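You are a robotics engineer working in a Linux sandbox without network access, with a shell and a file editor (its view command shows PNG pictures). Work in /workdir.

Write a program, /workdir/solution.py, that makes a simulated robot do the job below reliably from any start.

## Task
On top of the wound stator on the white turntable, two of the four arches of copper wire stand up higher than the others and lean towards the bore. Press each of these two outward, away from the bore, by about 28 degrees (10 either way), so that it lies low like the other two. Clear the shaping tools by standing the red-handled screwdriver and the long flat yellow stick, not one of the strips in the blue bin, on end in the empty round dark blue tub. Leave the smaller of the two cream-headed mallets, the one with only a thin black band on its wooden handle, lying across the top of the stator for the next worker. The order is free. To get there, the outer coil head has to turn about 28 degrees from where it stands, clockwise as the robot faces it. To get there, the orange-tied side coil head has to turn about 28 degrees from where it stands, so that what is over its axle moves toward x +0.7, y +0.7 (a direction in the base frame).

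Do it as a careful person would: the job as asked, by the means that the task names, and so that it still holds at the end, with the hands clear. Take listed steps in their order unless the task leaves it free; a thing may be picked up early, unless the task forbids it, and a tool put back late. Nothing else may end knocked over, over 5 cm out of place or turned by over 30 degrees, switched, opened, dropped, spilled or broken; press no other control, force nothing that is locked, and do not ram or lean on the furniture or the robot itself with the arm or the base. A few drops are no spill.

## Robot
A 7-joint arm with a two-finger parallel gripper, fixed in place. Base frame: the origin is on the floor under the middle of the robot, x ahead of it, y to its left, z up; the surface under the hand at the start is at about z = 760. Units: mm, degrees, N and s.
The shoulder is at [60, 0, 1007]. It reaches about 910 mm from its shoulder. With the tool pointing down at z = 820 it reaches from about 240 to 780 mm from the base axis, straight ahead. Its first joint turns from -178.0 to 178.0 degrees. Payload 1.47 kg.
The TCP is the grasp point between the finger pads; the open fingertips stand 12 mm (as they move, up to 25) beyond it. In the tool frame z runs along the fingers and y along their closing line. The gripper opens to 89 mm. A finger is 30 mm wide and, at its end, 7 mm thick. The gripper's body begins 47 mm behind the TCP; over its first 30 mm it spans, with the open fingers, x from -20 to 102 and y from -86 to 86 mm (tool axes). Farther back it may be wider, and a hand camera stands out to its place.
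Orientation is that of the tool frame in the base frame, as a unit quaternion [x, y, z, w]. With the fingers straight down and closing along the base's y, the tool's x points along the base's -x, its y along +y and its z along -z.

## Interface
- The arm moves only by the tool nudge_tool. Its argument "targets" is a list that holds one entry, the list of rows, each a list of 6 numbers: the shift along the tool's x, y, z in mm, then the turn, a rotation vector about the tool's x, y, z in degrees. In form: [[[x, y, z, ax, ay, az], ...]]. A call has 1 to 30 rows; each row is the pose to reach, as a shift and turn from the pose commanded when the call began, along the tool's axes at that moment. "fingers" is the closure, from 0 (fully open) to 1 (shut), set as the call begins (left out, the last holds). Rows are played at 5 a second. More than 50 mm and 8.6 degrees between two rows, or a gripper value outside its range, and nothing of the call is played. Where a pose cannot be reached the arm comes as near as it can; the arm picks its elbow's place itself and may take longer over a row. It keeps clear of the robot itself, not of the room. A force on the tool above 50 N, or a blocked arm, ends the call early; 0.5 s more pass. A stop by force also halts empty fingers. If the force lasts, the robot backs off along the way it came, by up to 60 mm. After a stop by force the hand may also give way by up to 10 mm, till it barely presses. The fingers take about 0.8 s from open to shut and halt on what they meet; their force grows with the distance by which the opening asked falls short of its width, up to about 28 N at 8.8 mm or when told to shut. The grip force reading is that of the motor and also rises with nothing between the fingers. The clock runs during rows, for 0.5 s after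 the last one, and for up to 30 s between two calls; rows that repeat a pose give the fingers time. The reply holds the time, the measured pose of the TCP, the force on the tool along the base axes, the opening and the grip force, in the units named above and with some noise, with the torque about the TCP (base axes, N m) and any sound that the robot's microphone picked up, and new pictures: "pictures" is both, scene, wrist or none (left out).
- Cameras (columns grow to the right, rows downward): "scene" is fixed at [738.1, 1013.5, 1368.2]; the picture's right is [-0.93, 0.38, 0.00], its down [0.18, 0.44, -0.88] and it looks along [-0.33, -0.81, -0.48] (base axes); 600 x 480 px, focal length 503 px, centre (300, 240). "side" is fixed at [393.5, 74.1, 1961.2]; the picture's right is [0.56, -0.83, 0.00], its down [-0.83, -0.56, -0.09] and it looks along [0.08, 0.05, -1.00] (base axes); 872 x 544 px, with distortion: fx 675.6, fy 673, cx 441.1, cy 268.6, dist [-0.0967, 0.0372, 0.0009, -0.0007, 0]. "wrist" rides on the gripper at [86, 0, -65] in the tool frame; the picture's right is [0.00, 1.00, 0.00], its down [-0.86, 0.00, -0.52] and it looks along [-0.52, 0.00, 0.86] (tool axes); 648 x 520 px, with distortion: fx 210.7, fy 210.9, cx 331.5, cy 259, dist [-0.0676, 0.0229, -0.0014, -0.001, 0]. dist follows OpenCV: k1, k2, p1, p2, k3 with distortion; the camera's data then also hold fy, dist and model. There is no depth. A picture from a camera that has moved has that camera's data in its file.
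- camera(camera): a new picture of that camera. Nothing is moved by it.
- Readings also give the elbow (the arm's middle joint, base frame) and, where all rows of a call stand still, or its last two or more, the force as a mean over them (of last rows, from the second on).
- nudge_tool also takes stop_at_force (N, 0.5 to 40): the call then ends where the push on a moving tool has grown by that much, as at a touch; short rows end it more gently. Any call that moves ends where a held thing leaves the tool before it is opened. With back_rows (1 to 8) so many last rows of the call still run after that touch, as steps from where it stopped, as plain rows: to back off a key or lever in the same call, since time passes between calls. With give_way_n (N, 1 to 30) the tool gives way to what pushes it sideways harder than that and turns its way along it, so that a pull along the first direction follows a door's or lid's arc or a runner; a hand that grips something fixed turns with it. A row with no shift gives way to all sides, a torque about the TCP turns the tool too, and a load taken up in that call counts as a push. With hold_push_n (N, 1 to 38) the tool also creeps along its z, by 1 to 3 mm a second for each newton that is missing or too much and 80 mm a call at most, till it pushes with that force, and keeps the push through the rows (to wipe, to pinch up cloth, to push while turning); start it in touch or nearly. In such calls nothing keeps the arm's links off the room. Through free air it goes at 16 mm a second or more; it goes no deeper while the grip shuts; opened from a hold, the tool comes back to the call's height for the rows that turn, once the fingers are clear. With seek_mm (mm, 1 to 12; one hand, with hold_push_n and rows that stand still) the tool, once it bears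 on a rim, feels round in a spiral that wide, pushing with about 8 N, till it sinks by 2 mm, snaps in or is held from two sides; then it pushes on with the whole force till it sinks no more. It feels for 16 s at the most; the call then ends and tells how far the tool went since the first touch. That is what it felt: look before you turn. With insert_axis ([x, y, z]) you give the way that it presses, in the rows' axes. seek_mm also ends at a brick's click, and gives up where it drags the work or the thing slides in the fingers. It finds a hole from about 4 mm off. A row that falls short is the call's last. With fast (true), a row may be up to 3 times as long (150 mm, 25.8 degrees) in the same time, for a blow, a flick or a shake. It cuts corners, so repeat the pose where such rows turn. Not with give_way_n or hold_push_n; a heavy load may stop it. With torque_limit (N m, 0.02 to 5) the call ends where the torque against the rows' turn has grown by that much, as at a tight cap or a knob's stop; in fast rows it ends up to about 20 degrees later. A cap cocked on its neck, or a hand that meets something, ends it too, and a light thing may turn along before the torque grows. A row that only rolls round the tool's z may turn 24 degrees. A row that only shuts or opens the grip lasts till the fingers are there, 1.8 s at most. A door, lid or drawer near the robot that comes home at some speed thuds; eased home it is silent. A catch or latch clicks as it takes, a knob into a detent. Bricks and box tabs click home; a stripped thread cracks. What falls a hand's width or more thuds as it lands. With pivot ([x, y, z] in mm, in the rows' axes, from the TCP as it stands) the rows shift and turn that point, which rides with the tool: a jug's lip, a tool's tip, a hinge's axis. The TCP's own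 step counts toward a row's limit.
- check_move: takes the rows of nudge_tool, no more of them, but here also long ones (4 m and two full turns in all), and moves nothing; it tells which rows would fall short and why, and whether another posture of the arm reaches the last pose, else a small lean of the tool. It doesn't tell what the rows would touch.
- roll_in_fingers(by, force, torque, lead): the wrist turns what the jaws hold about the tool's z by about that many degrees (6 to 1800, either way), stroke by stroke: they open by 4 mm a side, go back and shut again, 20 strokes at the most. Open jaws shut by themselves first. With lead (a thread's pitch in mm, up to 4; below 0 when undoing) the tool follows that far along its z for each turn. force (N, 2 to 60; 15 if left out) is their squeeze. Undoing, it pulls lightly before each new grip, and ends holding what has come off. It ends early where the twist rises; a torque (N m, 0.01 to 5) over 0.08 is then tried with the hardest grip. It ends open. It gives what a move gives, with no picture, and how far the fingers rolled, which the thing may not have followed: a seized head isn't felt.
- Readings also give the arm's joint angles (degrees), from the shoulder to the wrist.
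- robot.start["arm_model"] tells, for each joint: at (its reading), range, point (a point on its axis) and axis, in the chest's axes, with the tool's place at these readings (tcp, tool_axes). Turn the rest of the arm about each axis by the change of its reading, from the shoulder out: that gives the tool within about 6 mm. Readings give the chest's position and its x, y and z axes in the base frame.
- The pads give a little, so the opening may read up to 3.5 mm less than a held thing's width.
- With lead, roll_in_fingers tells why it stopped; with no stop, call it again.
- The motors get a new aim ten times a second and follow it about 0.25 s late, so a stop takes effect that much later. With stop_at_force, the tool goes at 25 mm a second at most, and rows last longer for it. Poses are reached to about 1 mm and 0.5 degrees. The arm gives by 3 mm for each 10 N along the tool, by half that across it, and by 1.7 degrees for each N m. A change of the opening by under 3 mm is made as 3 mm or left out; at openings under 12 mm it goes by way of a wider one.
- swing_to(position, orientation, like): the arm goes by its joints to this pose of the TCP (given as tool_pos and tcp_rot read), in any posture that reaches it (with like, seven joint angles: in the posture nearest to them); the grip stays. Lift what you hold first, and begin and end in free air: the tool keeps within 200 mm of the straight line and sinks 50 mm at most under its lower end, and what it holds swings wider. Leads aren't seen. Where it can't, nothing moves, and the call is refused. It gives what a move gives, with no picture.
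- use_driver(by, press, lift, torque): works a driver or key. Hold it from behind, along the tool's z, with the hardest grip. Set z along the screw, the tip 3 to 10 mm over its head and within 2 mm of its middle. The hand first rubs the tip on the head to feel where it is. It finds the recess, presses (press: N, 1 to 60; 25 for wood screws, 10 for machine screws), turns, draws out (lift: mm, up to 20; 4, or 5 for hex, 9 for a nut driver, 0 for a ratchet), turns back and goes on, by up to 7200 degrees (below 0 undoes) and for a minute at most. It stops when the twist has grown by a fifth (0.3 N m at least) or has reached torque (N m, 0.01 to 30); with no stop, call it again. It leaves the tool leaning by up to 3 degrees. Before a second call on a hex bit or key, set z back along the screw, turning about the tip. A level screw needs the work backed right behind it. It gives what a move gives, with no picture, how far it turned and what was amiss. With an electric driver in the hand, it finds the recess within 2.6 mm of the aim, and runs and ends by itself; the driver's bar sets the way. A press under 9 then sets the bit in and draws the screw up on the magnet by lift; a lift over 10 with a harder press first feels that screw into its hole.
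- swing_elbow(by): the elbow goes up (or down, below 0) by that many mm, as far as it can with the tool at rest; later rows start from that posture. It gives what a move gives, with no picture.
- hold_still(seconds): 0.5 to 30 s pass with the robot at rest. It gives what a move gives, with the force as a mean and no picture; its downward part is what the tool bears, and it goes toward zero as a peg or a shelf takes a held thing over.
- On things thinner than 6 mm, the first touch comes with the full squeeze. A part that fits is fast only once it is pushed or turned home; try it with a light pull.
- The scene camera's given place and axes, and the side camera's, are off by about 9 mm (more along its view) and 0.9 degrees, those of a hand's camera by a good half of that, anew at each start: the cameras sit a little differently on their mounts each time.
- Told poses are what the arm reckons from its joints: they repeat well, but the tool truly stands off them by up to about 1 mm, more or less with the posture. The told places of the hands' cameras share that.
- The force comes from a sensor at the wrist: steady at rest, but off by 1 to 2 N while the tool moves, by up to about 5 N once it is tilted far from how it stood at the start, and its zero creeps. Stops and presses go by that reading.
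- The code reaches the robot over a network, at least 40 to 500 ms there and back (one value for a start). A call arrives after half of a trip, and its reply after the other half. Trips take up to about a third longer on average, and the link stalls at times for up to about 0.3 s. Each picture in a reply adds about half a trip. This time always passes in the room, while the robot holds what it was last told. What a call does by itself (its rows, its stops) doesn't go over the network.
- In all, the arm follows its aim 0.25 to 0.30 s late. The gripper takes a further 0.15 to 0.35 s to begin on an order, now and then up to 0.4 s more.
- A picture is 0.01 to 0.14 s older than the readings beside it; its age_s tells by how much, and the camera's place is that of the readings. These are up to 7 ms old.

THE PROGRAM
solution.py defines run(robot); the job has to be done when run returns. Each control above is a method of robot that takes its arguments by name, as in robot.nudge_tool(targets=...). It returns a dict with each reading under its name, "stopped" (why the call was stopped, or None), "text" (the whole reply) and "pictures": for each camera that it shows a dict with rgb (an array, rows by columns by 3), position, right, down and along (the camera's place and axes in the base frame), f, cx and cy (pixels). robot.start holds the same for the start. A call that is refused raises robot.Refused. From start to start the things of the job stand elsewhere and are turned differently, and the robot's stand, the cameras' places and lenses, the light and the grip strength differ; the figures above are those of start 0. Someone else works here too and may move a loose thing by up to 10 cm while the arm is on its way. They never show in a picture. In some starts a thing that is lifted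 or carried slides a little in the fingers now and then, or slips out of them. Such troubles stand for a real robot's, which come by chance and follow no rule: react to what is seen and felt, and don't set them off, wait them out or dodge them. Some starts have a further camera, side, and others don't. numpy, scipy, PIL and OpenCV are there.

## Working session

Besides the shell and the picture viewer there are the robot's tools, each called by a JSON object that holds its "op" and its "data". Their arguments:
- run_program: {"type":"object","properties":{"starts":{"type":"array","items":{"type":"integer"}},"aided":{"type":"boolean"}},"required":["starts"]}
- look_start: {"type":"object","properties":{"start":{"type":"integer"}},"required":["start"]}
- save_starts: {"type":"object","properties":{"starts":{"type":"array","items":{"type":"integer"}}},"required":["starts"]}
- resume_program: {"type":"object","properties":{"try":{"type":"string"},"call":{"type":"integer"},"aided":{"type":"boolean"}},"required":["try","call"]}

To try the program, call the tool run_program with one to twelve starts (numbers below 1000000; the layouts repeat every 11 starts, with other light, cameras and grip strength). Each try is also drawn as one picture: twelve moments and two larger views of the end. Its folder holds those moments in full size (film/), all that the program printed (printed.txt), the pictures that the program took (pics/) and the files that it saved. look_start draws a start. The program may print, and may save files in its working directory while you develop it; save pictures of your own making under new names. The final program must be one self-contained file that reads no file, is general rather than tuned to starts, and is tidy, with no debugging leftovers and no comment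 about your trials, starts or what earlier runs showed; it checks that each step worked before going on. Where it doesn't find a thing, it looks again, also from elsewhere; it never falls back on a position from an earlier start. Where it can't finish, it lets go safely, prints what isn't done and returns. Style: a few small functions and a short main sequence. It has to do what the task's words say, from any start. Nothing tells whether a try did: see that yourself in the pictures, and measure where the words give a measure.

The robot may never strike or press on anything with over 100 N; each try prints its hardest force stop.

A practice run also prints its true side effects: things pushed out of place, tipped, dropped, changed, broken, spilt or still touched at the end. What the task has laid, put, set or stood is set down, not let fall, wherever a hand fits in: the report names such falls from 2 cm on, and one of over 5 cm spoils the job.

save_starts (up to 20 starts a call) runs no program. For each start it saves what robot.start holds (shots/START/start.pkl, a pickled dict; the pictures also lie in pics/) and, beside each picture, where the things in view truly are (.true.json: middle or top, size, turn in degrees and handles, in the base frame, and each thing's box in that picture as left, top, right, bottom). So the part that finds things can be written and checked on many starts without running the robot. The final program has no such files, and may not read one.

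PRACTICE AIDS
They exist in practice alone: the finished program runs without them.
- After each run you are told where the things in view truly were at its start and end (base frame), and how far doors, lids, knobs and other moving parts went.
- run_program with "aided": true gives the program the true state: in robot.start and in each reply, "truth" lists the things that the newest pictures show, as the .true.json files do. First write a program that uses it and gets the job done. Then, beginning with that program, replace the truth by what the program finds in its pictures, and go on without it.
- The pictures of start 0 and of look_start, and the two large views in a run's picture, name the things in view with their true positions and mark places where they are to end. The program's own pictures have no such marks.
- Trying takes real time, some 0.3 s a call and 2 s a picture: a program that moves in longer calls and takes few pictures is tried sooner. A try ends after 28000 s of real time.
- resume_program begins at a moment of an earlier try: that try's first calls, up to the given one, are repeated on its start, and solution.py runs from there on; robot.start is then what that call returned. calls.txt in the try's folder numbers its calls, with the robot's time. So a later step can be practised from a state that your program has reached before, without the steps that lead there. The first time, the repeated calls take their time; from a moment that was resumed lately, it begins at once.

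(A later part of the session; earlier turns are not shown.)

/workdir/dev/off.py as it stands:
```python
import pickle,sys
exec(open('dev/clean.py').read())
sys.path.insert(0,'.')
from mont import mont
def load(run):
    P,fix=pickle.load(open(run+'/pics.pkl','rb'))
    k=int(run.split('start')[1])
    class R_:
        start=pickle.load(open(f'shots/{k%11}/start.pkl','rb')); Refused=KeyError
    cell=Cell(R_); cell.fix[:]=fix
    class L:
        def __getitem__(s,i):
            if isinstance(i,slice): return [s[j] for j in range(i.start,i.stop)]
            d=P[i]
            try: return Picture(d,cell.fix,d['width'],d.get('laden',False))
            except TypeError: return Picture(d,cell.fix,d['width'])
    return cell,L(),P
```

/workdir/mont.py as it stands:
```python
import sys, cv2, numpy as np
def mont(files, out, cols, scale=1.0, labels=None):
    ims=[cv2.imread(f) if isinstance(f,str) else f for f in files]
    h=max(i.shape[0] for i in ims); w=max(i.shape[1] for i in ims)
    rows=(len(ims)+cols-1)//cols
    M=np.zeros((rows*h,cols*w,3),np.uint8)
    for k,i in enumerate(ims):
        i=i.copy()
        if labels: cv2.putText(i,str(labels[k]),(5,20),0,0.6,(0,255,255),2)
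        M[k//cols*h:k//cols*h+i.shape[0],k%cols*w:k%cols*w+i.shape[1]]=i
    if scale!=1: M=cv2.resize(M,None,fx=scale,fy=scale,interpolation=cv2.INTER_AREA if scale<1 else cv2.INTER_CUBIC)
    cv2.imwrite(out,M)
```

```bash
cd /workdir; cat dev/p2_eye.py dev/p3_room.py dev/p9_log.py
```

```text
# ---------------------------------------------------------------- pictures and depth

# Each colour is ln(red / green) and ln(green / blue), then how far each of the two may stray.
COLOURS = {
    "red": (0.75, 0.05, 0.40, 0.17), "steel": (0.08, 0.03, 0.20, 0.17), "yellow": (0.20, 0.72, 0.27, 0.32),
    "wood": (0.30, 0.33, 0.22, 0.18), "cream": (0.10, 0.22, 0.18, 0.20), "copper": (0.72, 0.20, 0.36, 0.28),
    "navy": (-0.11, -0.42, 0.20, 0.26),
}


class Picture:
    """A wrist picture. `fix` is the camera's mounting error (shift and turn), shared by all pictures."""

    def __init__(self, data, fix, opening, laden=False):
        self.rgb, self.lens, self.fix, self.maps = np.asarray(data["rgb"], np.uint8), data, fix, {}
        self.told = Pose(np.array(data["position"]), np.column_stack([data["right"], data["down"], data["along"]]))
        rows, columns = np.indices(self.rgb.shape[:2])
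        u, v = np.abs(columns - data["cx"]) / data["f"], (rows - data["cy"]) / data["fy"]
        fingers = (u > opening / 230 - 0.05) & (v > opening / 500 + 0.55 * (u - 0.2 - opening / 200).clip(0))
        self.clear = np.float32(~fingers & (v < 0.66) & (u >= 0.17 * laden))

    @property
    def pose(self):
        return Pose(self.told.p + self.told.R @ self.fix[:3], self.told.R @ turn(self.fix[3:], 1))

    def sample(self, image, points):
        """The values of a picture-sized image at the places where these points show."""
        lens, (at, R) = self.lens, self.pose
        seen = np.atleast_2d(((points - at) @ R).T).T.reshape(-1, points.shape[-2], 3)
        x, y = (np.clip(seen[..., k] / np.maximum(seen[..., 2], 1e-3), -9, 9) for k in (0, 1))
        k1, k2, p1, p2, k3 = lens["dist"]
        r2 = x * x + y * y
        scale = 1 + r2 * (k1 + r2 * (k2 + r2 * k3))
        u = (x * scale + 2 * p1 * x * y + p2 * (r2 + 2 * x * x)) * lens["f"] + lens["cx"]
        v = (y * scale + p1 * (r2 + 2 * y * y) + 2 * p2 * x * y) * lens["fy"] + lens["cy"]
        values = cv2.remap(image, np.float32(u), np.float32(v), cv2.INTER_CUBIC)
        return values.reshape(points.shape[:-1] + image.shape[2:])

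    def shows(self, colour, points):
        """How well each point has a colour (0 to 1), and whether it is in clear view."""
        if colour not in self.maps:
            light = np.log(cv2.GaussianBlur(np.float32(self.rgb), (0, 0), 0.7) + 8)
            off = (light[..., :2] - light[..., 1:] - COLOURS[colour][:2]) / COLOURS[colour][2:]
            self.maps[colour] = np.float32(np.dstack([self.clear / (1 + (off ** 2).sum(-1) ** 3), self.clear]))
        return np.moveaxis(self.sample(self.maps[colour], points), -1, 0)

    def texture(self, points):
        """The picture resampled at a grid of points, with its shadows lifted, and the part in clear view."""
        return np.uint8(255 * (self.sample(self.rgb, points) / 255) ** 0.6), self.sample(self.clear, points) > 0.99


def landmarks(picture):
    """Features of the picture laid flat on the bench: places, turns and descriptors."""
    step = (picture.pose.p[2] - BENCH) / 300
    points = grid(level(picture.pose.p, BENCH), 450 * step, step)
    image, clear = picture.texture(points)
    keys, codes = cv2.SIFT_create(1500, contrastThreshold=0.02).detectAndCompute(
        cv2.cvtColor(image, cv2.COLOR_RGB2GRAY), cv2.erode(np.uint8(clear), np.ones((9, 9))))
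    places = points[0, 0] + step * np.array([[key.pt[0] - 0.25, key.pt[1] - 0.25, 0] for key in keys]).reshape(-1, 3)
    return places, np.array([key.angle for key in keys]), codes


def shared_rays(pictures):
    """For each pair of pictures, the rays of the features that both show, in the cameras' own axes."""
    marked = [(picture, *landmarks(picture)) for picture in pictures]
    for (a, at_a, turn_a, codes_a), (b, at_b, turn_b, codes_b) in itertools.combinations(marked, 2):
        if min(len(at_a), len(at_b)) < 10 or np.linalg.norm(a.pose.p - b.pose.p) < 40:
            continue
        i, j = np.array([(best.queryIdx, best.trainIdx) for best, second in cv2.BFMatcher().knnMatch(
            codes_a, codes_b, k=2) if best.distance < 0.75 * second.distance], int).reshape(-1, 2).T
        alike = (spread(at_a[i] - at_b[j]) < 60) & (np.abs(wrap(turn_a[i] - turn_b[j])) < 25)
        yield a, b, (at_a[i[alike]] - a.pose.p) @ a.pose.R, (at_b[j[alike]] - b.pose.p) @ b.pose.R


def calibrate(pictures):
    """Sets the camera's mounting error so that the rays of shared features meet."""
    pairs, fix = list(shared_rays(pictures)), pictures[0].fix

    def misses(guess):
        fix[:] = guess
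        errors = [guess / [12, 12, 12, 1, 1, 1]]
        for a, b, rays_a, rays_b in pairs:
            base = unit(b.pose.p - a.pose.p)
            u, v = (rays @ view.pose.R.T / np.linalg.norm(rays, axis=1)[:, None]
                    for view, rays in ((a, rays_a), (b, rays_b)))
            errors.append(a.lens["f"] * (np.cross(u, v) @ base) / np.sqrt(2.02 - (u @ base) ** 2 - (v @ base) ** 2))
        return np.concatenate(errors)

    for scale in (3, 0.5):
        fix[:] = least_squares(misses, fix.copy(), loss="cauchy", f_scale=scale).x


def stereo(a, b, focal=190):
    """The points in space that two pictures from above agree on."""
    base = b.pose.p - a.pose.p
    right = unit(base)
    down = unit(np.cross(-UP, right))
    u, v = np.meshgrid(np.arange(-440, 300) / focal, np.arange(-280, 280) / focal)
    rays = u[..., None] * right + v[..., None] * down + np.cross(right, down)
    (image_a, clear_a), (image_b, clear_b) = a.texture(a.pose.p + rays), b.texture(b.pose.p + rays)
    shift = cv2.StereoSGBM_create(8, 144, 5, 600, 4800, 1, 31, 15, 120, 1).compute(image_a, image_b) / 16
    rows, columns = np.nonzero((shift > 8) & clear_a)
    shift = shift[rows, columns]
    points = a.pose.p + rays[rows, columns] * (focal * np.linalg.norm(base) / shift)[:, None]
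    return points[clear_b[rows, np.int32(columns - shift)] & (points[:, 2] > BENCH) & (points[:, 2] < HIGH_CREST + 20)]


# ---------------------------------------------------------------- finding things

# A shape: its middle's height, the least score that counts as seeing it, where along its axis it ends, where it has
# its main colour, its half thickness, and its parts (each a colour, a share in the score and an outline).
Shape = namedtuple("Shape", "name height least ends coloured girth parts")
Spot = namedtuple("Spot", "p axis score")


def bar(outline, start=-np.inf, end=np.inf):
    """The signed distance from a stretch of a flat shape, given as (place along its axis, half width) pairs."""
    along, half = np.array(outline, float).T
    return lambda x, y: np.where((x < start) | (x > end), np.inf, np.max(
        [along[0] - x, x - along[-1], np.abs(y) - np.interp(x, along, half)], 0))


def ring(inner, outer):
    return lambda x, y: np.maximum(inner - np.hypot(x, y), np.hypot(x, y) - outer)


HANDLE = (-43, 8), (-39, 11.5), (-15, 12), (18, 11), (30, 8.5), (39, 9.5), (43, 7)
BLADE = (-72.5, 3), (-65, 9.5), (50, 8.3), (62, 5.5), (72.5, 0.5)
STATOR = Shape("wound stator", COILS, 0.4, (-72, 72), None, None, (("copper", 1.0, ring(47, 72)),))
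TUB = Shape("dark blue tub", TUB_RIM, 0.22, (-50, 50), None, None, (("navy", 1.0, ring(25, TUB_RADIUS)),))
SCREWDRIVER = Shape("red screwdriver", BENCH + 12, 0.55, (-43, 112), (-35, 35), 11, (
    ("red", 0.4, bar(HANDLE, end=-10)), ("red", 0.4, bar(HANDLE, start=-10)),
    ("steel", 0.2, bar([(47, 2.7), (112, 2.7)]))))
STICK = Shape("yellow stick", BENCH + 7, 0.62, (-72.5, 72.5), (-55, 55), 8, (
    ("yellow", 0.35, bar(BLADE, end=-48)), ("yellow", 0.3, bar(BLADE, -48, 48)), ("yellow", 0.35, bar(BLADE, 48))))
MALLET = Shape("small mallet", BENCH + 18, 0.55, (-145, 145), None, 26, (
    ("cream", 0.4, bar([(-145, 24), (-139, 30), (-113, 30), (-107, 24)])),
    ("wood", 0.3, bar([(-105, 9.5), (-30, 12.5), (50, 15.3)], end=40)),
    ("wood", 0.3, bar([(0, 15.3), (145, 14.8)], 40))))


def stencil(distance):
    """Weights that add up a shape's inside and take off a band round it."""
    inside, band = np.clip(-distance / 3, 0, 1), np.clip(distance / 3, 0, 1) * (distance < 9)
    return inside / inside.sum() - band / band.sum()


def contrast(pictures, colour, points, weights):
    """How much better the points of positive weight have a colour than those of negative weight."""
    like, clear = np.mean([picture.shows(colour, points) for picture in pictures], 0)
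    return sum(like[side] @ weights[side] / max(clear[side] @ np.abs(weights[side]), 0.3)
               for side in (weights > 0, weights < 0))


def joint(shape, scores):
    """One score from those of a shape's parts; it is low unless all parts are there."""
    return np.prod([(0.05 + 0.95 * np.maximum(score, -0.04)) ** part[1] for part, score in zip(shape.parts, scores)], 0)


def search(pictures, shape, centre, half, shunned=(), step=3.0):
    """The place and turn near a centre where a shape fits best, roughly. Nearer pictures count more."""
    points = grid(level(centre, shape.height), half + shape.ends[1], step)
    allowed = np.all([spread(points) < 900, points[..., 0] > 100, spread(points - centre) < half]
                     + [spread(points - place) > 60 for place in shunned], 0)
    nearness = np.array([(500 / np.linalg.norm(points - picture.pose.p, axis=2)) ** 4 for picture in pictures])
    patch, maps, best = grid(np.zeros(3), step * (shape.ends[1] // step + 5), step), {}, Spot(centre, heading(0), 0)
    for colour in {part[0] for part in shape.parts}:
        like, clear = np.sum([picture.shows(colour, points) * near for picture, near in zip(pictures, nearness)], 0)
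        maps[colour] = np.float32(like / np.maximum(clear, 0.01))
    for angle in [0] if shape in (STATOR, TUB) else range(0, 360, 5):
        x, y = patch @ heading(angle), patch @ heading(angle + 90)
        scores = allowed * joint(shape, [cv2.filter2D(maps[colour], -1, stencil(distance(x, y)))
                                         for colour, _, distance in shape.parts])
        if scores.max() > best.score:
            best = Spot(points.reshape(-1, 3)[scores.argmax()], heading(angle), scores.max())
    return best


def flat_score(pictures, shape):
    """A function that tells how well a shape fits the pictures at a place and with an axis."""
    x, y, _ = grid(np.zeros(3), shape.ends[1] + 10, 1.5).reshape(-1, 3).T
    parts = [(colour, stencil(distance(x, y))) for colour, _, distance in shape.parts]
    parts = [(colour, np.column_stack([x, y])[weights != 0], weights[weights != 0]) for colour, weights in parts]
    return lambda p, axis: joint(shape, [contrast(pictures, colour, p + xy @ [axis, unit(np.cross(UP, axis))], weights)
                                         for colour, xy, weights in parts])


def tub_score(pictures):
    """The same for the tub, whose outline is its rim on the far side and its foot on the near side."""
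    offsets = np.repeat([-5, -3, -1, 1, 3, 5], 90)
    outward = heading(np.tile(np.arange(0, 360, 4.0), 6))
    weights = -np.sign(offsets) / (offsets > 0).sum()

    def score(picture, p):
        near = outward @ (picture.pose.p - p) > TUB_RADIUS
        points = p + outward * (TUB_RADIUS - TUB_TAPER * near + offsets)[:, None] - np.outer(near, UP) * (TUB_RIM - BENCH)
        return contrast([picture], "navy", points, weights)

    return lambda p, axis: np.mean([score(picture, p) for picture in pictures])


def fit(pictures, shape, spot):
    """Refines a spot. Two or more pictures also give a long thing's height and slope."""
    score = tub_score(pictures) if shape is TUB else flat_score(pictures, shape)
    count = 2 if shape in (STATOR, TUB) else 5 if len(pictures) > 1 else 3

    def moved(change):
        x, y, swing, rise, slope = np.r_[change, np.zeros(5 - count)]
        return spot.p + [x, y, rise], unit(turn(UP, swing) @ spot.axis + UP * np.radians(slope))

    simplex = np.vstack([np.zeros(count), 3 * np.eye(count)]) - 3 / (count + 1)
    best = minimize(lambda change: -score(*moved(change)), np.zeros(count), method="Nelder-Mead",
                    options=dict(initial_simplex=simplex, xatol=0.1, fatol=1e-4, maxfev=500))
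    return Spot(*moved(best.x), -best.fun)


def spot_in(pictures, shape, centre, half):
    """Searches and refines, trying a long thing either way round."""
    rough = search(pictures, shape, centre, half)
    ways = (1, -1) if shape in (SCREWDRIVER, STICK) else (1,)
    return max((fit(pictures, shape, rough._replace(axis=way * rough.axis)) for way in ways), key=lambda s: s.score)


def raised_side(points, centre):
    """The bearing toward which the ring of coil heads stands highest; it lies between the two raised arches."""
    points = points[(np.abs(spread(points - centre) - 47) < 15) & (points[:, 2] > COILS - 10)]
    sectors = np.round(bearing(points - centre) / 15) % 24
    crests = np.array([(15 * k, min(np.percentile(points[sectors == k, 2], 85), LOW_CREST + 8))
                       for k in range(24) if (sectors == k).sum() > 30])
    if len(crests) < 18:
        raise Trouble("the coil heads are not seen well enough")
    slope = np.linalg.lstsq(heading(crests[:, 0]) + UP, crests[:, 1], rcond=None)[0]
    if spread(slope) < 2.5:
        raise Trouble("no coil heads are seen to stand high")
    return bearing(slope)


# ---------------------------------------------------------------- keeping clear

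def hand_balls(opening):
    """Balls (x, y, z, radius) in tool axes that cover the camera, the gripper and the wrist."""
    balls = [(93, 0, -82, 21), (60, 0, -108, 12), (-43, 0, -100, 26), (0, 0, -180, 42), (0, 0, -230, 45)]
    for side in (-1, 1):
        balls += [(0, side * (opening / 2 + 2), -8, 14), (0, side * (40 + 0.4 * opening), -48, 13),
                  (4, side * 26, -66, 27), (4, side * 26, -100, 29), (0, side * 12, -130, 40)]
    return np.array(balls, float)


def string(start, end, radius):
    """A row of balls, or of upright columns, between two points."""
    return np.column_stack([np.linspace(start, end, 12), np.full(12, radius)])


def placed(balls, pose):
    return np.column_stack([pose.p + balls[:, :3] @ pose.R.T, balls[:, 3]])


def gap(balls, columns):
    """The least distance from balls to upright columns (x, y, top, radius)."""
    away = balls[:, None, :3] - columns[:, :3]
    side, over = spread(away) - columns[:, 3], away[..., 2]
    distance = np.hypot(side.clip(0), over.clip(0)) + np.maximum(side, over).clip(None, 0)
    return (distance - balls[:, 3:]).min(initial=np.inf)


class Cell:
    """The arm, and what is known of the things round it."""

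    def __init__(self, robot):
        self.arm = Arm(robot)
        self.fix = np.zeros(6)
        self.album = [Picture(robot.start["pictures"]["wrist"], self.fix, self.arm.width)]
        self.seen, self.known, self.tried, self.missed = {}, {}, [], []
        self.clutter, self.load = np.zeros((0, 4)), np.zeros((0, 4))
        self.closeups = self.taken_from = self.high_side = None

    def snap(self):
        self.arm.play(np.zeros((1, 3)), pictures="wrist")
        return Picture(self.arm.reply["pictures"]["wrist"], self.fix, self.arm.width, len(self.load) > 0)

    def scan(self, pictures):
        """Notes as clutter what two stereo pairs see standing on the bench, and returns all their points."""
        clouds = [stereo(a, b) for a, b in itertools.combinations(pictures, 2)]
        cells, votes = np.unique(np.vstack([np.unique(cloud // 8, axis=0) for cloud in clouds]),
                                 axis=0, return_counts=True)
        cells = cells[votes > 1]
        company = KDTree(cells).query_ball_point(cells, 2.1, return_length=True)
        tops = np.insert(cells[company > 3] * 8 + 4, 3, 3, axis=1)
        tops = np.vstack([self.clutter, tops[(tops[:, 2] > BENCH + 20) & (spread(tops) < 1050)]])
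        tops = tops[np.argsort(-tops[:, 2])]
        self.clutter = tops[np.unique(tops[:, :2], axis=0, return_index=True)[1]]
        for columns in self.known.values():
            self.forget(columns)
        return np.vstack(clouds)

    def forget(self, columns):
        """Drops the clutter that belongs to a thing which is known better."""
        apart = spread(self.clutter[:, None] - columns) - columns[:, 3]
        self.clutter = self.clutter[(apart > 16).all(1)]

    def mark(self, shape, columns):
        self.known[shape] = np.array(columns, float)
        self.forget(self.known[shape])

    def room(self, balls):
        """The least distance from balls to the bench and to all that stands on it."""
        return gap(balls, np.vstack([[0, 0, BENCH - 6, 5000], self.clutter, *self.known.values()]))

    def room_at(self, joints, opening=None):
        """The room that the forearm, the hand and its load have in a posture."""
        pose, points, axes = self.arm.chain(joints)
        forearm = string(points[4], points[4] - 250 * axes[4], 58)[::3]
        hand = hand_balls(self.arm.width if opening is None else opening)
        return self.room(np.vstack([forearm, placed(np.vstack([hand, self.load]), pose)]))


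def lifted(arm, joints, height):
    """The posture that has the tool straight above its place, as near to a height as it can come."""
    pose = arm.chain(joints)[0]
    tries = (arm.solve(raised(pose, rise), joints) for rise in np.arange(height - pose.p[2], 20, -50))
    return next((higher for higher in tries if arm.margin(higher) > 8 and np.abs(higher - joints).max() < 70), joints)


def route(arm, first, last, height):
    """Postures by which the wrist turns evenly while the tool goes round the base, no lower than a height."""
    ends = np.array([arm.chain(joints)[0].p for joints in (first, last)])
    count = int(np.ceil(np.abs((last - first) / [60, 45, 60, 45, 45, 45, 120]).max()))
    stops = [first]
    for share in np.linspace(0, 1, count + 1)[1:-1]:
        reach, angle, z = (np.interp(share, (0, 1), pair) for pair in (spread(ends), bearing(ends), ends[:, 2]))
        seed = first + share * (last - first)
        tries = (arm.solve(Pose(level((reach + extra) * heading(angle), max(z, height)), None), seed)
                 for extra in (0, -50, 50, -100, 100, -150))
        stops.append(next((joints for joints in tries if arm.margin(joints) > 3), seed))
    return stops + [last]


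def travel(cell, pose, goal=None):
    """Goes to a pose: straight up as far as needed to keep clear, across, and straight down."""
    arm, options = cell.arm, []
    goal = arm.posture(pose) if goal is None else goal
    if goal is None:
        raise Trouble("a place is out of reach")
    for height in BENCH + np.arange(0, 541, 60):
        stops = route(arm, lifted(arm, arm.joints, height), lifted(arm, goal, height), height)
        passed = [joints for a, b in zip(stops, stops[1:]) for joints in np.linspace(a, b, 10)]
        options.append((min(map(cell.room_at, passed)), stops))
        if options[-1][0] > 20:
            break
    room, stops = max(options, key=lambda option: option[0])
    if room < 0:
        raise Trouble("there is no clear way")
    if stops[0] is not arm.joints:
        arm.slide(arm.chain(stops[0])[0].p - arm.chain(arm.joints)[0].p, 25)
    for a, b in zip(stops, stops[1:]):
        # The arm keeps to the posture asked with the wrist bent back only if it is led there in small steps.
        for joints in np.linspace(a, b, 5)[1:-1] if b[5] < 0 else ():
            arm.swing(arm.chain(joints)[0], joints)
        arm.swing(pose if b is goal else arm.chain(b)[0], b)
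    if stops[-1] is not goal:
        arm.glide(pose)


# ---------------------------------------------------------------- looking

def view(cell, point, distance, yaw=0, tilt=31):
    """A picture with the camera aimed at a point; it stands farther off, or at a slant, where the arm needs that."""
    for slant, back in itertools.product((0, -10, 10, -20, 20, -30, 30), (0, 50, 100)):
        R = turn(heading(bearing(point) - 90), slant) @ tilted(heading(bearing(point) + yaw), tilt)
        pose = Pose(point - R @ (LENS_AT + (distance + back) * LENS_ALONG), R)
        joints = cell.arm.posture(pose)
        if cell.arm.margin(joints) > 12 and cell.room_at(joints) > 25:
            travel(cell, pose, joints)
            return cell.snap()
    raise Trouble("a place cannot be looked at")


def survey(cell, bearings, distance):
    return [view(cell, level(500 * heading(angle), BENCH), distance, -0.4 * angle) for angle in bearings]


def close_views(cell, point, z):
    """Three pictures from above and round a point."""
    middle = level(point * min(1, 680 / spread(point)), BENCH)
    tilt = np.interp(spread(point), (330, 540), (8, 31))
    return [view(cell, middle + 55 * heading(bearing(middle) + angle), z - BENCH, 0, tilt) for angle in (180, 60, -60)]


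def stator_views(cell, point):
    slants = (230, -90, 11), (200, 0, 11), (200, 90, 11), (200, 0, 51), (190, 0, 31)
    return [view(cell, level(point, COILS), *slant) for slant in slants]


def locate(cell, shape):
    """Finds a thing afresh from close by, and returns the pictures. Failing that, it surveys the bench anew."""
    shunned = []
    if not len(cell.load) and cell.arm.width < OPENING - 5:
        cell.arm.grip(OPENING)
    for attempt in range(4):
        if attempt % 2:
            cell.album = survey(cell, (55, 20, -15, -50) if attempt == 1 else (-70, -35, 0, 35, 70), 480)
        if attempt or shape not in cell.seen:
            cell.seen[shape] = search(cell.album, shape, 300 * heading(0), 750, shunned, step=4.0)
        guess = cell.seen[shape].p
        pictures = close_views(cell, guess, 1260 if shape is STATOR else 1160)
        spot = spot_in(pictures, shape, guess, 130)
        if spot.score > shape.least and abs(spot.p[2] - shape.height) < 20:
            cell.seen[shape], cell.closeups = spot, pictures
            return pictures
        if attempt:
            shunned.append(guess)
    raise Trouble(f"the {shape.name} is not to be seen")


def still_there(cell, shape, picture, slack):
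    """Whether a picture shows a thing where it was found, within a slack along and across its axis. Glare can hide
    it, so a poor picture is let pass where the thing was missed before and then found again in the same place."""
    before = cell.seen[shape]
    now = fit([picture], shape, before)
    off = np.abs((now.p - before.p) @ np.transpose([before.axis, np.cross(UP, before.axis)]))
    if now.score > 0.22 and (off < slack).all() and now.axis @ before.axis > 0.99:
        return True
    cell.missed.append(before.p)
    return now.score < 0.5 and any(spread(place - before.p) < 8 for place in cell.missed[:-1])




import pickle, time, sys as _sys
_A, _PICS, _TRUTH = [], [], {}
def _fmt(x):
    if isinstance(x, Spot): return f"Spot({x.p.round(1).tolist()} yaw {bearing(x.axis):.0f} sl {np.degrees(np.arcsin(x.axis[2])):.1f} s {x.score:.2f})"
    if isinstance(x, Shape): return x.name.split()[-1]
    if isinstance(x, Pose): return f"Pose({x.p.round().astype(int).tolist()} g{np.degrees(np.arccos(np.clip(-x.R[2,2],-1,1))):.0f} az{bearing(x.R[:,2]):.0f} camz{x.R[2,0]:.1f})"
    if isinstance(x, Grasp): return f"Grasp({x.keys[0][1]} {x.keys[1][1]} {x.keys[1][2]} {x.joints.round().astype(int).tolist()})"
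    if isinstance(x, Stance): return f"foot{x.foot}"
    if isinstance(x, np.ndarray): return str(x.round(1).tolist()) if x.size < 8 else f"{x[0].round().tolist()}..{x[-1].round().tolist()}"
    if isinstance(x, (list, tuple)): return '[' + ' '.join(map(_fmt, x)) + ']'
    if isinstance(x, Picture): return f"#{x.number}"
    if isinstance(x, (Cell, Arm)): return ''
    if isinstance(x, float): return f"{x:.1f}"
    return str(x)
def _log(*x):
    r = _A[0].reply if _A else {}
    with open('log.txt', 'a') as f: print(r.get('t'), *x, file=f)
def _state():
    r = _A[0].reply; return f"| p {r['tool_pos']} F {r['ft_force']} w {r['gripper_width']}"
def _wrap(owner, name, state=False):
    f = owner[name] if isinstance(owner, dict) else getattr(owner, name)
    def g(*a, **k):
        try: out = f(*a, **k)
        except Exception as e:
            _log('!!', name, _fmt(a), repr(e), _state(), '' if isinstance(e, Trouble) else __import__('traceback').format_exc()); raise
        _log(name, _fmt(a), '->', _fmt(out), _state() if state else ''); return out
    owner.__setitem__(name, g) if isinstance(owner, dict) else setattr(owner, name, g)
_read = Arm.read
def _guard(self, reply):
    if not _A: _A.append(self)
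    out = _read(self, reply)
    if reply['t'] > 1300: raise KeyboardInterrupt('watchdog')
    if out: _log('  stop:', str(reply['stopped'])[:60], _state()) if 'touch' not in _sys._getframe(3).f_code.co_name else None
    for t in reply.get('truth') or []: _TRUTH[t['name']] = t
    return out
Arm.read = _guard
_pinit = Picture.__init__
def _pic(self, data, fix, opening, laden=False):
    _pinit(self, data, fix, opening, laden); self.number = len(_PICS); _PICS.append(dict(data, width=opening, laden=laden, truth=list(_TRUTH.values())))
Picture.__init__ = _pic
_swing = Arm.swing
def _sw(self, pose, joints):
    try: _swing(self, pose, joints)
    except Exception as e: _log('!! swing', _fmt(pose), _fmt(joints), 'from', _fmt(self.joints), repr(e)); raise
    if np.abs(self.joints - joints).max() > 20: _log('  swing off', _fmt(joints), _fmt(self.joints))
Arm.swing = _sw
_glide = Arm.glide
def _gl(self, pose):
    _glide(self, pose)
    if _sys._getframe(1).f_code.co_name == 'swing': _log('  refused swing, glided', _fmt(pose), _fmt(self.joints))
Arm.glide = _gl
_fit = fit
def fit(pictures, shape, spot):
    out = _fit(pictures, shape, spot)
    if len(pictures) == 1: _log('  glance', _fmt(pictures), _fmt(out), 'off', round(float(spread(out.p - spot.p)), 1))
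    return out
for _n in ('spot_in', 'raised_side', 'plan_standing', 'lying_pose', 'mallet_on_stator', 'tools_in_tub', 'standing'): _wrap(globals(), _n)
for _n in ('arch_height', 'press_arch', 'pick_up', 'carry_over_tub', 'let_go', 'put_down', 'turn_round', 'stand_tool', 'lay_mallet', 'press_coil_heads'): _wrap(globals(), _n, True)
_wrap(Arm, 'land', True)
_letgo = let_go
def let_go(cell):
    if len(cell.load):
        pic = cell.snap()
        _log('  before letting go', _fmt(pic), _fmt(cell.arm.joints), 'room', round(cell.room(placed(hand_balls(cell.arm.width + 22), cell.arm))))
    _letgo(cell)
    _log('  after letting go', _fmt(cell.snap()))
_run = run
def run(robot):
    try: _run(robot)
    finally:
        _log('cpu', round(time.process_time()), 'fix', _FIX[0].round(1)); pickle.dump((_PICS, _FIX[0]), open('pics.pkl', 'wb'))
_FIX = []
_cinit = Cell.__init__
def _ci(self, robot): _cinit(self, robot); _FIX.append(self.fix)
Cell.__init__ = _ci
```

```bash
cd /workdir; ls runs | tail -40; cat lg.sh pm.py dev/t_hand.py dev/x3.py; diff dev/p4_job.py dev/p4_job_v24.txt | head -150
```

```text
022_start21
023_start5
024_start12
024_start16
024_start18
024_start19
024_start21
024_start22
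024_start25
024_start28
025_start22
025_start25
025_start27
025_start29
026_start23
026_start24
026_start26
026_start30
026_start31
026_start32
026_start33
026_start34
027_start24
028_start24
029_start35
029_start36
029_start37
029_start38
029_start39
029_start40
029_start41
029_start42
029_start43
030_start38
030_start41
030_start44
031_start45
031_start47
031_start50
031_start52
for r in "$@"; do echo "== $r"; grep -v "arch_height\|press_arch\| standing \|let_go \[\|raised_side" runs/$r/log.txt | sed 's/np.int64//g; s/Spot//g; s/ F \[[^]]*\]//' | cut -c1-175; done
import pickle,sys
from mont import mont
ims=[];lab=[]
for a in sys.argv[3:]:
    r,ids=a.split(':'); P,fix=pickle.load(open(f'runs/{r}/pics.pkl','rb'))
    for i in ids.split(','): ims.append(P[int(i)]['rgb'][...,::-1].copy()); lab.append(r[4:]+' #'+i)
mont(ims,'v/h.png',int(sys.argv[1]),float(sys.argv[2]),lab)
exec(open('dev/off.py').read())
import re
for run in sys.argv[1:]:
    cell,L,P=load('runs/'+run); log=open(f'runs/{run}/log.txt').read()
    for m in re.finditer(r'carry_over_tub \[ (\w+) .*?-> \[Pose\(\[(.*?)\] (g\d+ \S+ \S+)\) \[(.*?)\].*?\n.*?land \[ (\S+).*?p \[(.*?)\].*?\n(?:.*glance.*\n)?.*before letting go #(\d+)',log):
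        name,n=m[1],int(m[7]); tw=np.cross(eval(m[4]),UP); out=[]
        for k in (n-1,n,n+1):
            T={t['name']:t for t in P[k]['truth']}; t=[v for kk,v in T.items() if kk.startswith('yellow slot' if name=='stick' else 'red screw')][0]
            pic=L[k]; cam=pic.told; Rc=np.column_stack([[0,1,0],[-0.855,0,-0.518],LENS_ALONG]); R=cam.R@Rc.T; p=cam.p-R@LENS_AT
            mid=np.array(t['centre']); tub=np.array(T['dark blue tub']['centre'])
            out.append((R.T@(mid-p)).round().tolist())
            if k>=n: out.append(f"rad {(mid-tub)@unit(tw):.0f} z {mid[2]:.0f} tilt {t.get('tilt')}")
        print(run,name[:5],m[3],'dz',round(eval(m[6])[2]-float(m[5]),1),*out)

def run(robot):
    arm = Arm(robot)
    T = {}
    toward = -unit(arm.R[:, 2] * FLAT); hinge = np.cross(UP, toward)
    def look():
        arm.play(np.zeros((1, 3)), pictures="wrist")
        for t in arm.reply["truth"]: T[t["name"]] = t
        s, tub = T["yellow slot stick"], T["dark blue tub"]
        d = np.array(s["centre"]) - tub["centre"]
        return d @ toward, s["tilt"] - 90, np.array(s["centre"], float), d @ hinge
    arm.land(arm.p[2] - 110, 12)
    rad, tilt, mid, side = look()
    S = turn(hinge, tilt); rel = S.T @ arm.R, S.T @ (arm.p - mid)
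    res = {}
    for offset, top, lift, how in TRIALS:
        lean = np.degrees(np.arctan((top - offset) / 81))
        arm.slide(UP * 3)
        rad, tilt, mid, side = look()
        foot = mid - 72.5 * (turn(hinge, tilt) @ UP)
        now = rad - 72.5 * np.sin(np.radians(tilt))
        p = foot + turn(hinge, -tilt) @ (arm.p - foot) + (offset - now) * toward - side * hinge
        arm.slide(p - arm.p, 3, -hinge * tilt)
        arm.touch(arm.p[2] - 12, arm.p[2] - 3, step=1.5)
        rad, tilt, mid, side = look()
        foot = mid - 72.5 * (turn(hinge, tilt) @ UP)
        arm.slide(UP * lift, twist=lean * hinge, pivot=(arm.R.T @ (foot - arm.p)).tolist())
        if how == 't': arm.touch(arm.p[2] - 8, arm.p[2] - lift, step=1.0)
        a = look()
        arm.grip(arm.width + 4)
        arm.grip(arm.width + 18)
        rad, tilt, mid, side = look()
        res.setdefault((offset, top, lift, how), []).append(f"{a[0]:.0f}/{a[1]:.0f}>{tilt:.0f}")
        if tilt > 18: break
        S = turn(hinge, tilt)
        arm.slide(mid + S @ rel[1] - arm.p, 4, Rotation.from_matrix(S @ rel[0] @ arm.R.T).as_rotvec(degrees=True))
        arm.grip(0)
    for k, v in res.items(): print(*k, *v)
64,65c64
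< Grasp = namedtuple("Grasp", "pose joints width keys")
< TAKING_PLAY, LEAVING_PLAY = 14, 22
---
> Grasp = namedtuple("Grasp", "pose joints width key")
86c85
<         room, keys = cell.room_at(joints, width + TAKING_PLAY), [(shape.name, along), (shape.name, side, tilt)]
---
>         room, key = cell.room_at(joints, width + 22), (shape.name, along, side, tilt)
89c88
<             yield score - 3 * sum(map(cell.tried.count, keys)), Grasp(pose, joints, width, keys)
---
>             yield score - 3 * cell.tried.count(key), Grasp(pose, joints, width, key)
114,115c113,114
<     cell.tried += grasp.keys
<     arm.grip(grasp.width + TAKING_PLAY)
---
>     cell.tried.append(grasp.key)
>     arm.grip(grasp.width + 22)
118,119c117
<     picture = cell.snap()
<     if not still_there(cell, shape, picture, (14, 4.5)):
---
>     if not still_there(cell, shape, cell.snap(), (14, 6)):
121d118
<     cell.seen[shape] = fit(cell.closeups + [picture], shape, cell.seen[shape])
123c120
<     arm.slide(UP * 0.8)
---
>     arm.slide(UP * 2)
136c133
<     for by in (4, LEAVING_PLAY - 4):
---
>     for by in (4, 18):
158,160c155
< # middle the foot is set, how it is then leant toward the rim, and the turns about its own axis in which it may stand.
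< # The screwdriver stands on its handle in the middle, where it keeps the stick's foot from sliding across the tub;
< # its lean only makes up for the handle's sag in the fingers.
---
> # middle the foot is set, how the tool leans toward the rim, and the turns about its own axis in which it may stand.
163,164c158,159
<     SCREWDRIVER: [Stance(along, 6, -43, 0, -3, (0,)) for along in (68, 82)],
<     STICK: [Stance(along, 18, -72.5 * np.sign(along), 32.5, 10, (0, 180)) for along in (-40, -33, 38, -48)],
---
>     SCREWDRIVER: [Stance(68, 6, -43, 24, 0, range(0, 360, 30))],
>     STICK: [Stance(-40, 18.5, 72.5, 34, 8, (0, 180)), Stance(38, 17, -72.5, 33, 8, (0, 180))],
166,171c161
< PIVOT_HEIGHT = 25
< 
< 
< def pivot_in_hand(cell, shape, stance, held):
<     """The place just above a tool's foot about which it is leant, so that the foot swings free of the tub."""
<     return in_hand(cell, shape, held, stance.foot - PIVOT_HEIGHT * np.sign(stance.foot))
---
> INSET = 10
207c197
<     """The best pose, posture above it and tilting axis for standing a tool taken in the pose `held`, or None."""
---
>     """The best pose, posture and lean direction for standing a tool that is taken in the pose `held`, or None."""
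209,212c199,201
<     pivot = pivot_in_hand(cell, shape, stance, held)
<     axis = unit(in_hand(cell, shape, held, stance.along) - pivot)
<     across = np.array([0, np.sign(axis[0]), 0])
<     erect = np.array([np.cross(across, axis), across, axis])
---
>     foot = in_hand(cell, shape, held, stance.foot)
>     axis = unit(in_hand(cell, shape, held, stance.along) - foot)
>     erect = np.array([np.cross([0, 1, 0], axis), [0, 1, 0], axis])
214,215c203
<     opening, options = stance.width + LEAVING_PLAY, []
<     hand, body = hand_balls(opening), string(pivot, pivot + 115 * axis, shape.girth)
---
>     hand, body, options = hand_balls(stance.width + 22), string(foot, foot + 140 * axis, shape.girth), []
217,228c205,216
<         place, hinge = level(tub + stance.offset * heading(angle), TUB_FLOOR + PIVOT_HEIGHT), heading(angle + 90)
<         pose, leant = (Pose(place - R @ pivot, R) for R in (
<             turn(hinge, lean) @ turn(UP, angle + spin) @ erect for lean in (0, stance.lean)))
<         room = min(cell.room(np.vstack([placed(hand, pose), placed(hand, leant)])), gap(placed(body, pose), others))
<         if room > least_room and spread(pose.p - 250 * pose.R[:, 2]) < 620:
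<             options.append((min(room, 10) + 3 * pose.R[:, 2] @ unit(tub * FLAT), pose, leant, hinge))
<     for _, pose, leant, hinge in sorted(options, key=lambda option: -option[0]):
<         joints = arm.posture(leant)
<         path = [joints] if joints is None else [joints, arm.solve(pose, joints), arm.solve(raised(pose, 110), joints)]
<         if min(map(arm.margin, path)) > 10 + least_room and np.abs(path[2] - path[1]).max() < 35:
<             if len(cell.load) or min(cell.room_at(low, opening) for low in path[:2]) > least_room:
<                 return pose, path[2], hinge
---
>         R = turn(heading(angle + 90), stance.lean) @ turn(UP, angle + spin) @ erect
>         pose = Pose(level(tub + stance.offset * heading(angle), TUB_FLOOR) - R @ foot, R)
>         inset = Pose(pose.p - INSET * heading(angle), R)
>         room = min(cell.room(np.vstack([placed(hand, pose), placed(hand, inset)])), gap(placed(body, inset), others))
>         if room > least_room and spread(pose.p - 250 * R[:, 2]) < 620:
>             options.append((min(room, 14) + 3 * R[:, 2] @ unit(tub * FLAT), pose, heading(angle)))
>     for _, pose, toward in sorted(options, key=lambda option: -option[0])[:60]:
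>         joints = arm.posture(pose)
>         hover = None if joints is None else arm.solve(raised(pose, 110), joints)
>         if min(arm.margin(joints), arm.margin(hover)) > 10 + least_room and np.abs(hover - joints).max() < 35:
>             if len(cell.load) or cell.room_at(joints, stance.width + 22) > least_room:
>                 return pose, hover, toward
234,236c222,223
<     tilts = np.array([0, 10, 20, 30])
<     options = [(score - 5 * rank, stance, grasp) for rank, stance in enumerate(STANCES[shape])
<                for score, grasp in grasps(cell, shape, stance.along, stance.width, np.sign(stance.foot) * tilts)]
---
>     options = [(score, stance, grasp) for stance in STANCES[shape] for score, grasp in grasps(
>         cell, shape, stance.along, stance.width, np.sign(stance.foot) * np.array([0, 10, 20, 30]))]
250,251c237
<         free = free and joints is not None and cell.room_at(joints, grasp.width + LEAVING_PLAY) > 0
<         fits = free and plan_standing(cell, shape)
---
>         fits = free and joints is not None and cell.room_at(joints, grasp.width + 22) > 0 and plan_standing(cell, shape)
259c245
<     """Looks at the tub once more and brings the tool upright over it; returns its pose and the axis to lean about."""
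---
>     """Looks at the tub once more and brings the tool upright over it; returns its pose and the way it is to lean."""
268,270c254,266
<     pose, joints, hinge = plan
<     travel(cell, raised(pose, 110), joints)
<     return pose, hinge
---
>     pose, joints, toward = plan
>     travel(cell, Pose(pose.p + UP * 110 - INSET * toward, pose.R), joints)
>     return pose, toward
> 
> 
> def seat_foot(arm, toward, lean):
>     """Moves a tool's foot out and sets it down. A leaning tool slips unless its foot is near the wall, yet free of
>     it, so its foot is swung against the wall and a little way back."""
>     twist = 0.4 * lean * np.cross(UP, toward)
>     arm.slide(UP * 4)
>     arm.slide(INSET * toward, 1.5, -twist)
>     arm.slide(np.zeros(3), twist=twist)
>     arm.touch(arm.p[2] - 10, arm.p[2] - 4, step=1.0)
283,284c279
<     held = pick_up(cell, shape, grasp)
<     pose, hinge = carry_over_tub(cell, shape, stance, held)
---
>     pose, toward = carry_over_tub(cell, shape, stance, pick_up(cell, shape, grasp))
287c282
<     arm.slide(np.zeros(3), twist=stance.lean * hinge, pivot=pivot_in_hand(cell, shape, stance, held).tolist())
---
>     seat_foot(arm, toward, stance.lean)
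289c284
<     arm.slide(turn(hinge, stance.lean) @ UP * 75 - 15 * arm.R[:, 2])
---
>     arm.slide(turn(np.cross(UP, toward), stance.lean) @ UP * 75 - 15 * arm.R[:, 2])
```

```bash
cd /workdir; sh lg.sh 031_start45 031_start52 | grep -i "stick\|letting\|land\|==" | cut -c1-170; python dev/t_hand.py 031_start45 031_start50 031_start52 030_start38 030_start41 030_start44 026_start23 026_start24 026_start26 026_start30 026_start31 026_start32 026_start33 026_start34 | grep stick
```

```text
== 031_start45
164.6 land [ 787.2 4] -> None | p [292.0, 409.2, 787.2] w 19.5
191.9 land [ 875.7 12] -> None | p [431.9, 363.7, 876.7] w 6.4
193.7   before letting go #20 [52.3, 11.1, 0.8, 148.3, -153.8, 62.2, -8.8] room 17
198.8   after letting go #21
238.7 spot_in [[#28 #29 #30] stick [485.5, 537.5, 767.0] 130] -> ([485.4, 537.0, 771.1] yaw 95 sl 4.9 s 0.94) 
238.7 plan_standing [ stick] -> [foot72.5 Grasp(-40 1 20.0 [46, 40, 0, 95, 27, 35, -71])] 
254.8 land [ 788.6 4] -> None | p [489.5, 489.7, 788.1] w 32.3
261.0 pick_up [ stick Grasp(-40 1 20.0 [46, 40, 0, 95, 27, 35, -71])] -> Pose([489, 490, 789] g20 az94 camz0.3) | p [490.3, 489.9, 854.3] w 18.9
276.1 carry_over_tub [ stick foot72.5 Pose([489, 490, 789] g20 az94 camz0.3)] -> [Pose([397, 360, 882] g74 az15 camz-1.0) [0.3, -1.0, 0.0]] | p [396.7, 360.8, 992.0] w 18
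284.1 land [ 882.1 12] -> None | p [397.3, 360.2, 882.0] w 18.9
286.2   before letting go #33 [62.1, 13.7, 8.6, 149.9, -122.4, 77.0, -15.3] room 17
291.2   after letting go #34
306.8 tools_in_tub [] -> [screwdriver stick] 
306.8 stand_tool [ stick] -> None | p [472.7, 333.3, 1060.0] w 88.8
344.2 land [ 785.0 4] -> None | p [548.5, -42.0, 783.7] w 38.7
364.4 land [ 994.8 18] -> None | p [471.0, 156.8, 991.4] w 25.6
365.2   before letting go #46 [21.0, -5.7, 1.1, 119.1, -2.7, 67.6, 104.4] room -8
370.3   after letting go #47
== 031_start52
197.0 land [ 785.0 4] -> None | p [593.0, 80.8, 785.3] w 20.0
228.8 land [ 873.4 12] -> None | p [522.9, -17.4, 873.1] w 6.4
231.3   before letting go #20 [29.1, 29.2, 0.9, 132.7, -91.0, 92.6, 161.6] room 14
237.6   after letting go #21
285.3 spot_in [[#28 #29 #30] stick [725.5, 41.5, 767.0] 130] -> ([723.5, 39.0, 771.6] yaw 50 sl 4.9 s 0.95) 
285.3 plan_standing [ stick] -> [foot72.5 Grasp(-40 -1 10.0 [-1, 40, 0, 92, 12, 42, 120])] 
304.9 land [ 787.2 4] -> None | p [695.5, 5.9, 787.2] w 32.3
312.4 pick_up [ stick Grasp(-40 -1 10.0 [-1, 40, 0, 92, 12, 42, 120])] -> Pose([696, 6, 789] g10 az50 camz-0.2) | p [696.4, 6.1, 853.2] w 18.8
324.4   before letting go #32 [-6.7, 34.2, -1.5, 101.9, 13.0, 37.7, 124.2] room 8
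330.8   after letting go #33
333.7 !! stand_tool [ stick] Trouble('injected') | p [661.4, -66.9, 901.5] w 40.5 
339.4   after letting go #34
369.4 spot_in [[#38 #39 #40] stick [723.3, 38.6, 770.4] 130] -> ([696.7, -38.9, 777.0] yaw 38 sl 7.6 s 0.93) 
369.4 plan_standing [ stick] -> [foot72.5 Grasp(-40 1 20.0 [-9, 32, 0, 108, 31, 29, -73])] 
386.1 land [ 788.6 4] -> None | p [661.3, -67.1, 788.8] w 32.3
393.6 pick_up [ stick Grasp(-40 1 20.0 [-9, 32, 0, 108, 31, 29, -73])] -> Pose([661, -68, 790] g20 az38 camz0.3) | p [660.7, -67.1, 854.5] w 18.8
409.4 carry_over_tub [ stick foot72.5 Pose([661, -68, 790] g20 az38 camz0.3)] -> [Pose([485, -6, 879] g77 az-30 camz-1.0) [-0.5, -0.9, 0.0]] | p [484.9, -5.4, 988.9] w 18
418.2 land [ 879.4 12] -> None | p [485.6, -5.6, 877.8] w 18.8
420.9   before letting go #43 [20.8, 9.9, 9.3, 162.0, -119.7, 84.7, -7.9] room 8
427.0   after letting go #44
445.3 tools_in_tub [] -> [screwdriver stick] 
445.3 stand_tool [ stick] -> None | p [523.0, -78.4, 1059.9] w 88.8
493.0 land [ 785.0 4] -> None | p [360.4, -416.0, 784.6] w 38.8
516.9 land [ 994.2 18] -> None | p [445.2, -220.3, 991.5] w 25.6
518.0   before letting go #56 [-34.0, -5.5, 5.5, 119.0, -2.8, 66.9, 97.7] room -8
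524.4   after letting go #57
031_start45 stick g74 az15 camz-1.0 dz -0.1 [38.0, 0.0, 35.0] [37.0, 0.0, 35.0] rad 42 z 836 tilt 98 [49.0, -25.0, 78.0] rad 2 z 819 tilt 127
031_start50 stick g85 az-75 camz1.0 dz -4.2 [-40.0, -0.0, 27.0] [-36.0, -1.0, 30.0] rad 38 z 836 tilt 104 [-42.0, -1.0, 31.0] rad 37 z 830 tilt 115
031_start52 stick g77 az-30 camz-1.0 dz -1.6 [35.0, 1.0, 30.0] [35.0, -1.0, 30.0] rad 43 z 836 tilt 98 [49.0, 18.0, 76.0] rad -1 z 819 tilt 106
030_start38 stick g95 az-0 camz1.0 dz -0.7 [-41.0, 1.0, 16.0] [-41.0, -0.0, 16.0] rad 42 z 836 tilt 96 [-40.0, -6.0, 15.0] rad 43 z 836 tilt 97
030_start41 stick g86 az-60 camz1.0 dz -8.5 [-39.0, 0.0, 27.0] [-35.0, 0.0, 29.0] rad 36 z 837 tilt 101 [-39.0, -1.0, 24.0] rad 40 z 833 tilt 109
030_start44 stick g86 az-15 camz1.0 dz -1.5 [-38.0, 0.0, 24.0] [-39.0, -0.0, 26.0] rad 40 z 837 tilt 97 [-39.0, -1.0, 24.0] rad 42 z 836 tilt 98
026_start23 stick g95 az-15 camz1.0 dz -1.0 [-40.0, -0.0, 16.0] [-40.0, -0.0, 16.0] rad 43 z 836 tilt 96 [-41.0, -1.0, 19.0] rad 41 z 835 tilt 104
026_start24 stick g95 az-15 camz1.0 dz -0.1 [-41.0, -0.0, 17.0] [-41.0, 0.0, 16.0] rad 43 z 836 tilt 96 [-49.0, 1.0, 24.0] rad 36 z 830 tilt 115
026_start26 stick g84 az-15 camz-1.0 dz -1.4 [39.0, 0.0, 25.0] [38.0, 0.0, 26.0] rad 43 z 836 tilt 95 [38.0, 0.0, 26.0] rad 44 z 836 tilt 96
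026_start30 stick g66 az-30 camz-0.9 dz -0.8 [37.0, 1.0, 46.0] [37.0, 0.0, 46.0] rad 42 z 837 tilt 97 [37.0, 0.0, 46.0] rad 42 z 836 tilt 97
026_start31 stick g75 az-0 camz-1.0 dz -3.0 [37.0, 0.0, 35.0] [34.0, -1.0, 35.0] rad 43 z 836 tilt 97 [38.0, 0.0, 41.0] rad 39 z 832 tilt 112
026_start32 stick g85 az-0 camz1.0 dz -1.7 [-40.0, 1.0, 25.0] [-40.0, 0.0, 26.0] rad 43 z 836 tilt 96 [-41.0, 1.0, 28.0] rad 43 z 835 tilt 101
026_start33 stick g83 az15 camz-1.0 dz -1.8 [39.0, -2.0, 26.0] [38.0, 0.0, 25.0] rad 43 z 836 tilt 94 [38.0, 1.0, 26.0] rad 42 z 836 tilt 94
026_start34 stick g96 az-15 camz1.0 dz -0.2 [-40.0, 0.0, 16.0] [-40.0, -0.0, 16.0] rad 42 z 837 tilt 96 [-41.0, -1.0, 17.0] rad 42 z 836 tilt 98
```

```bash
cd /workdir; python pm.py 3 0.8 031_start45:33,34,35 031_start52:43,44,45
```

```text
(no output)
```

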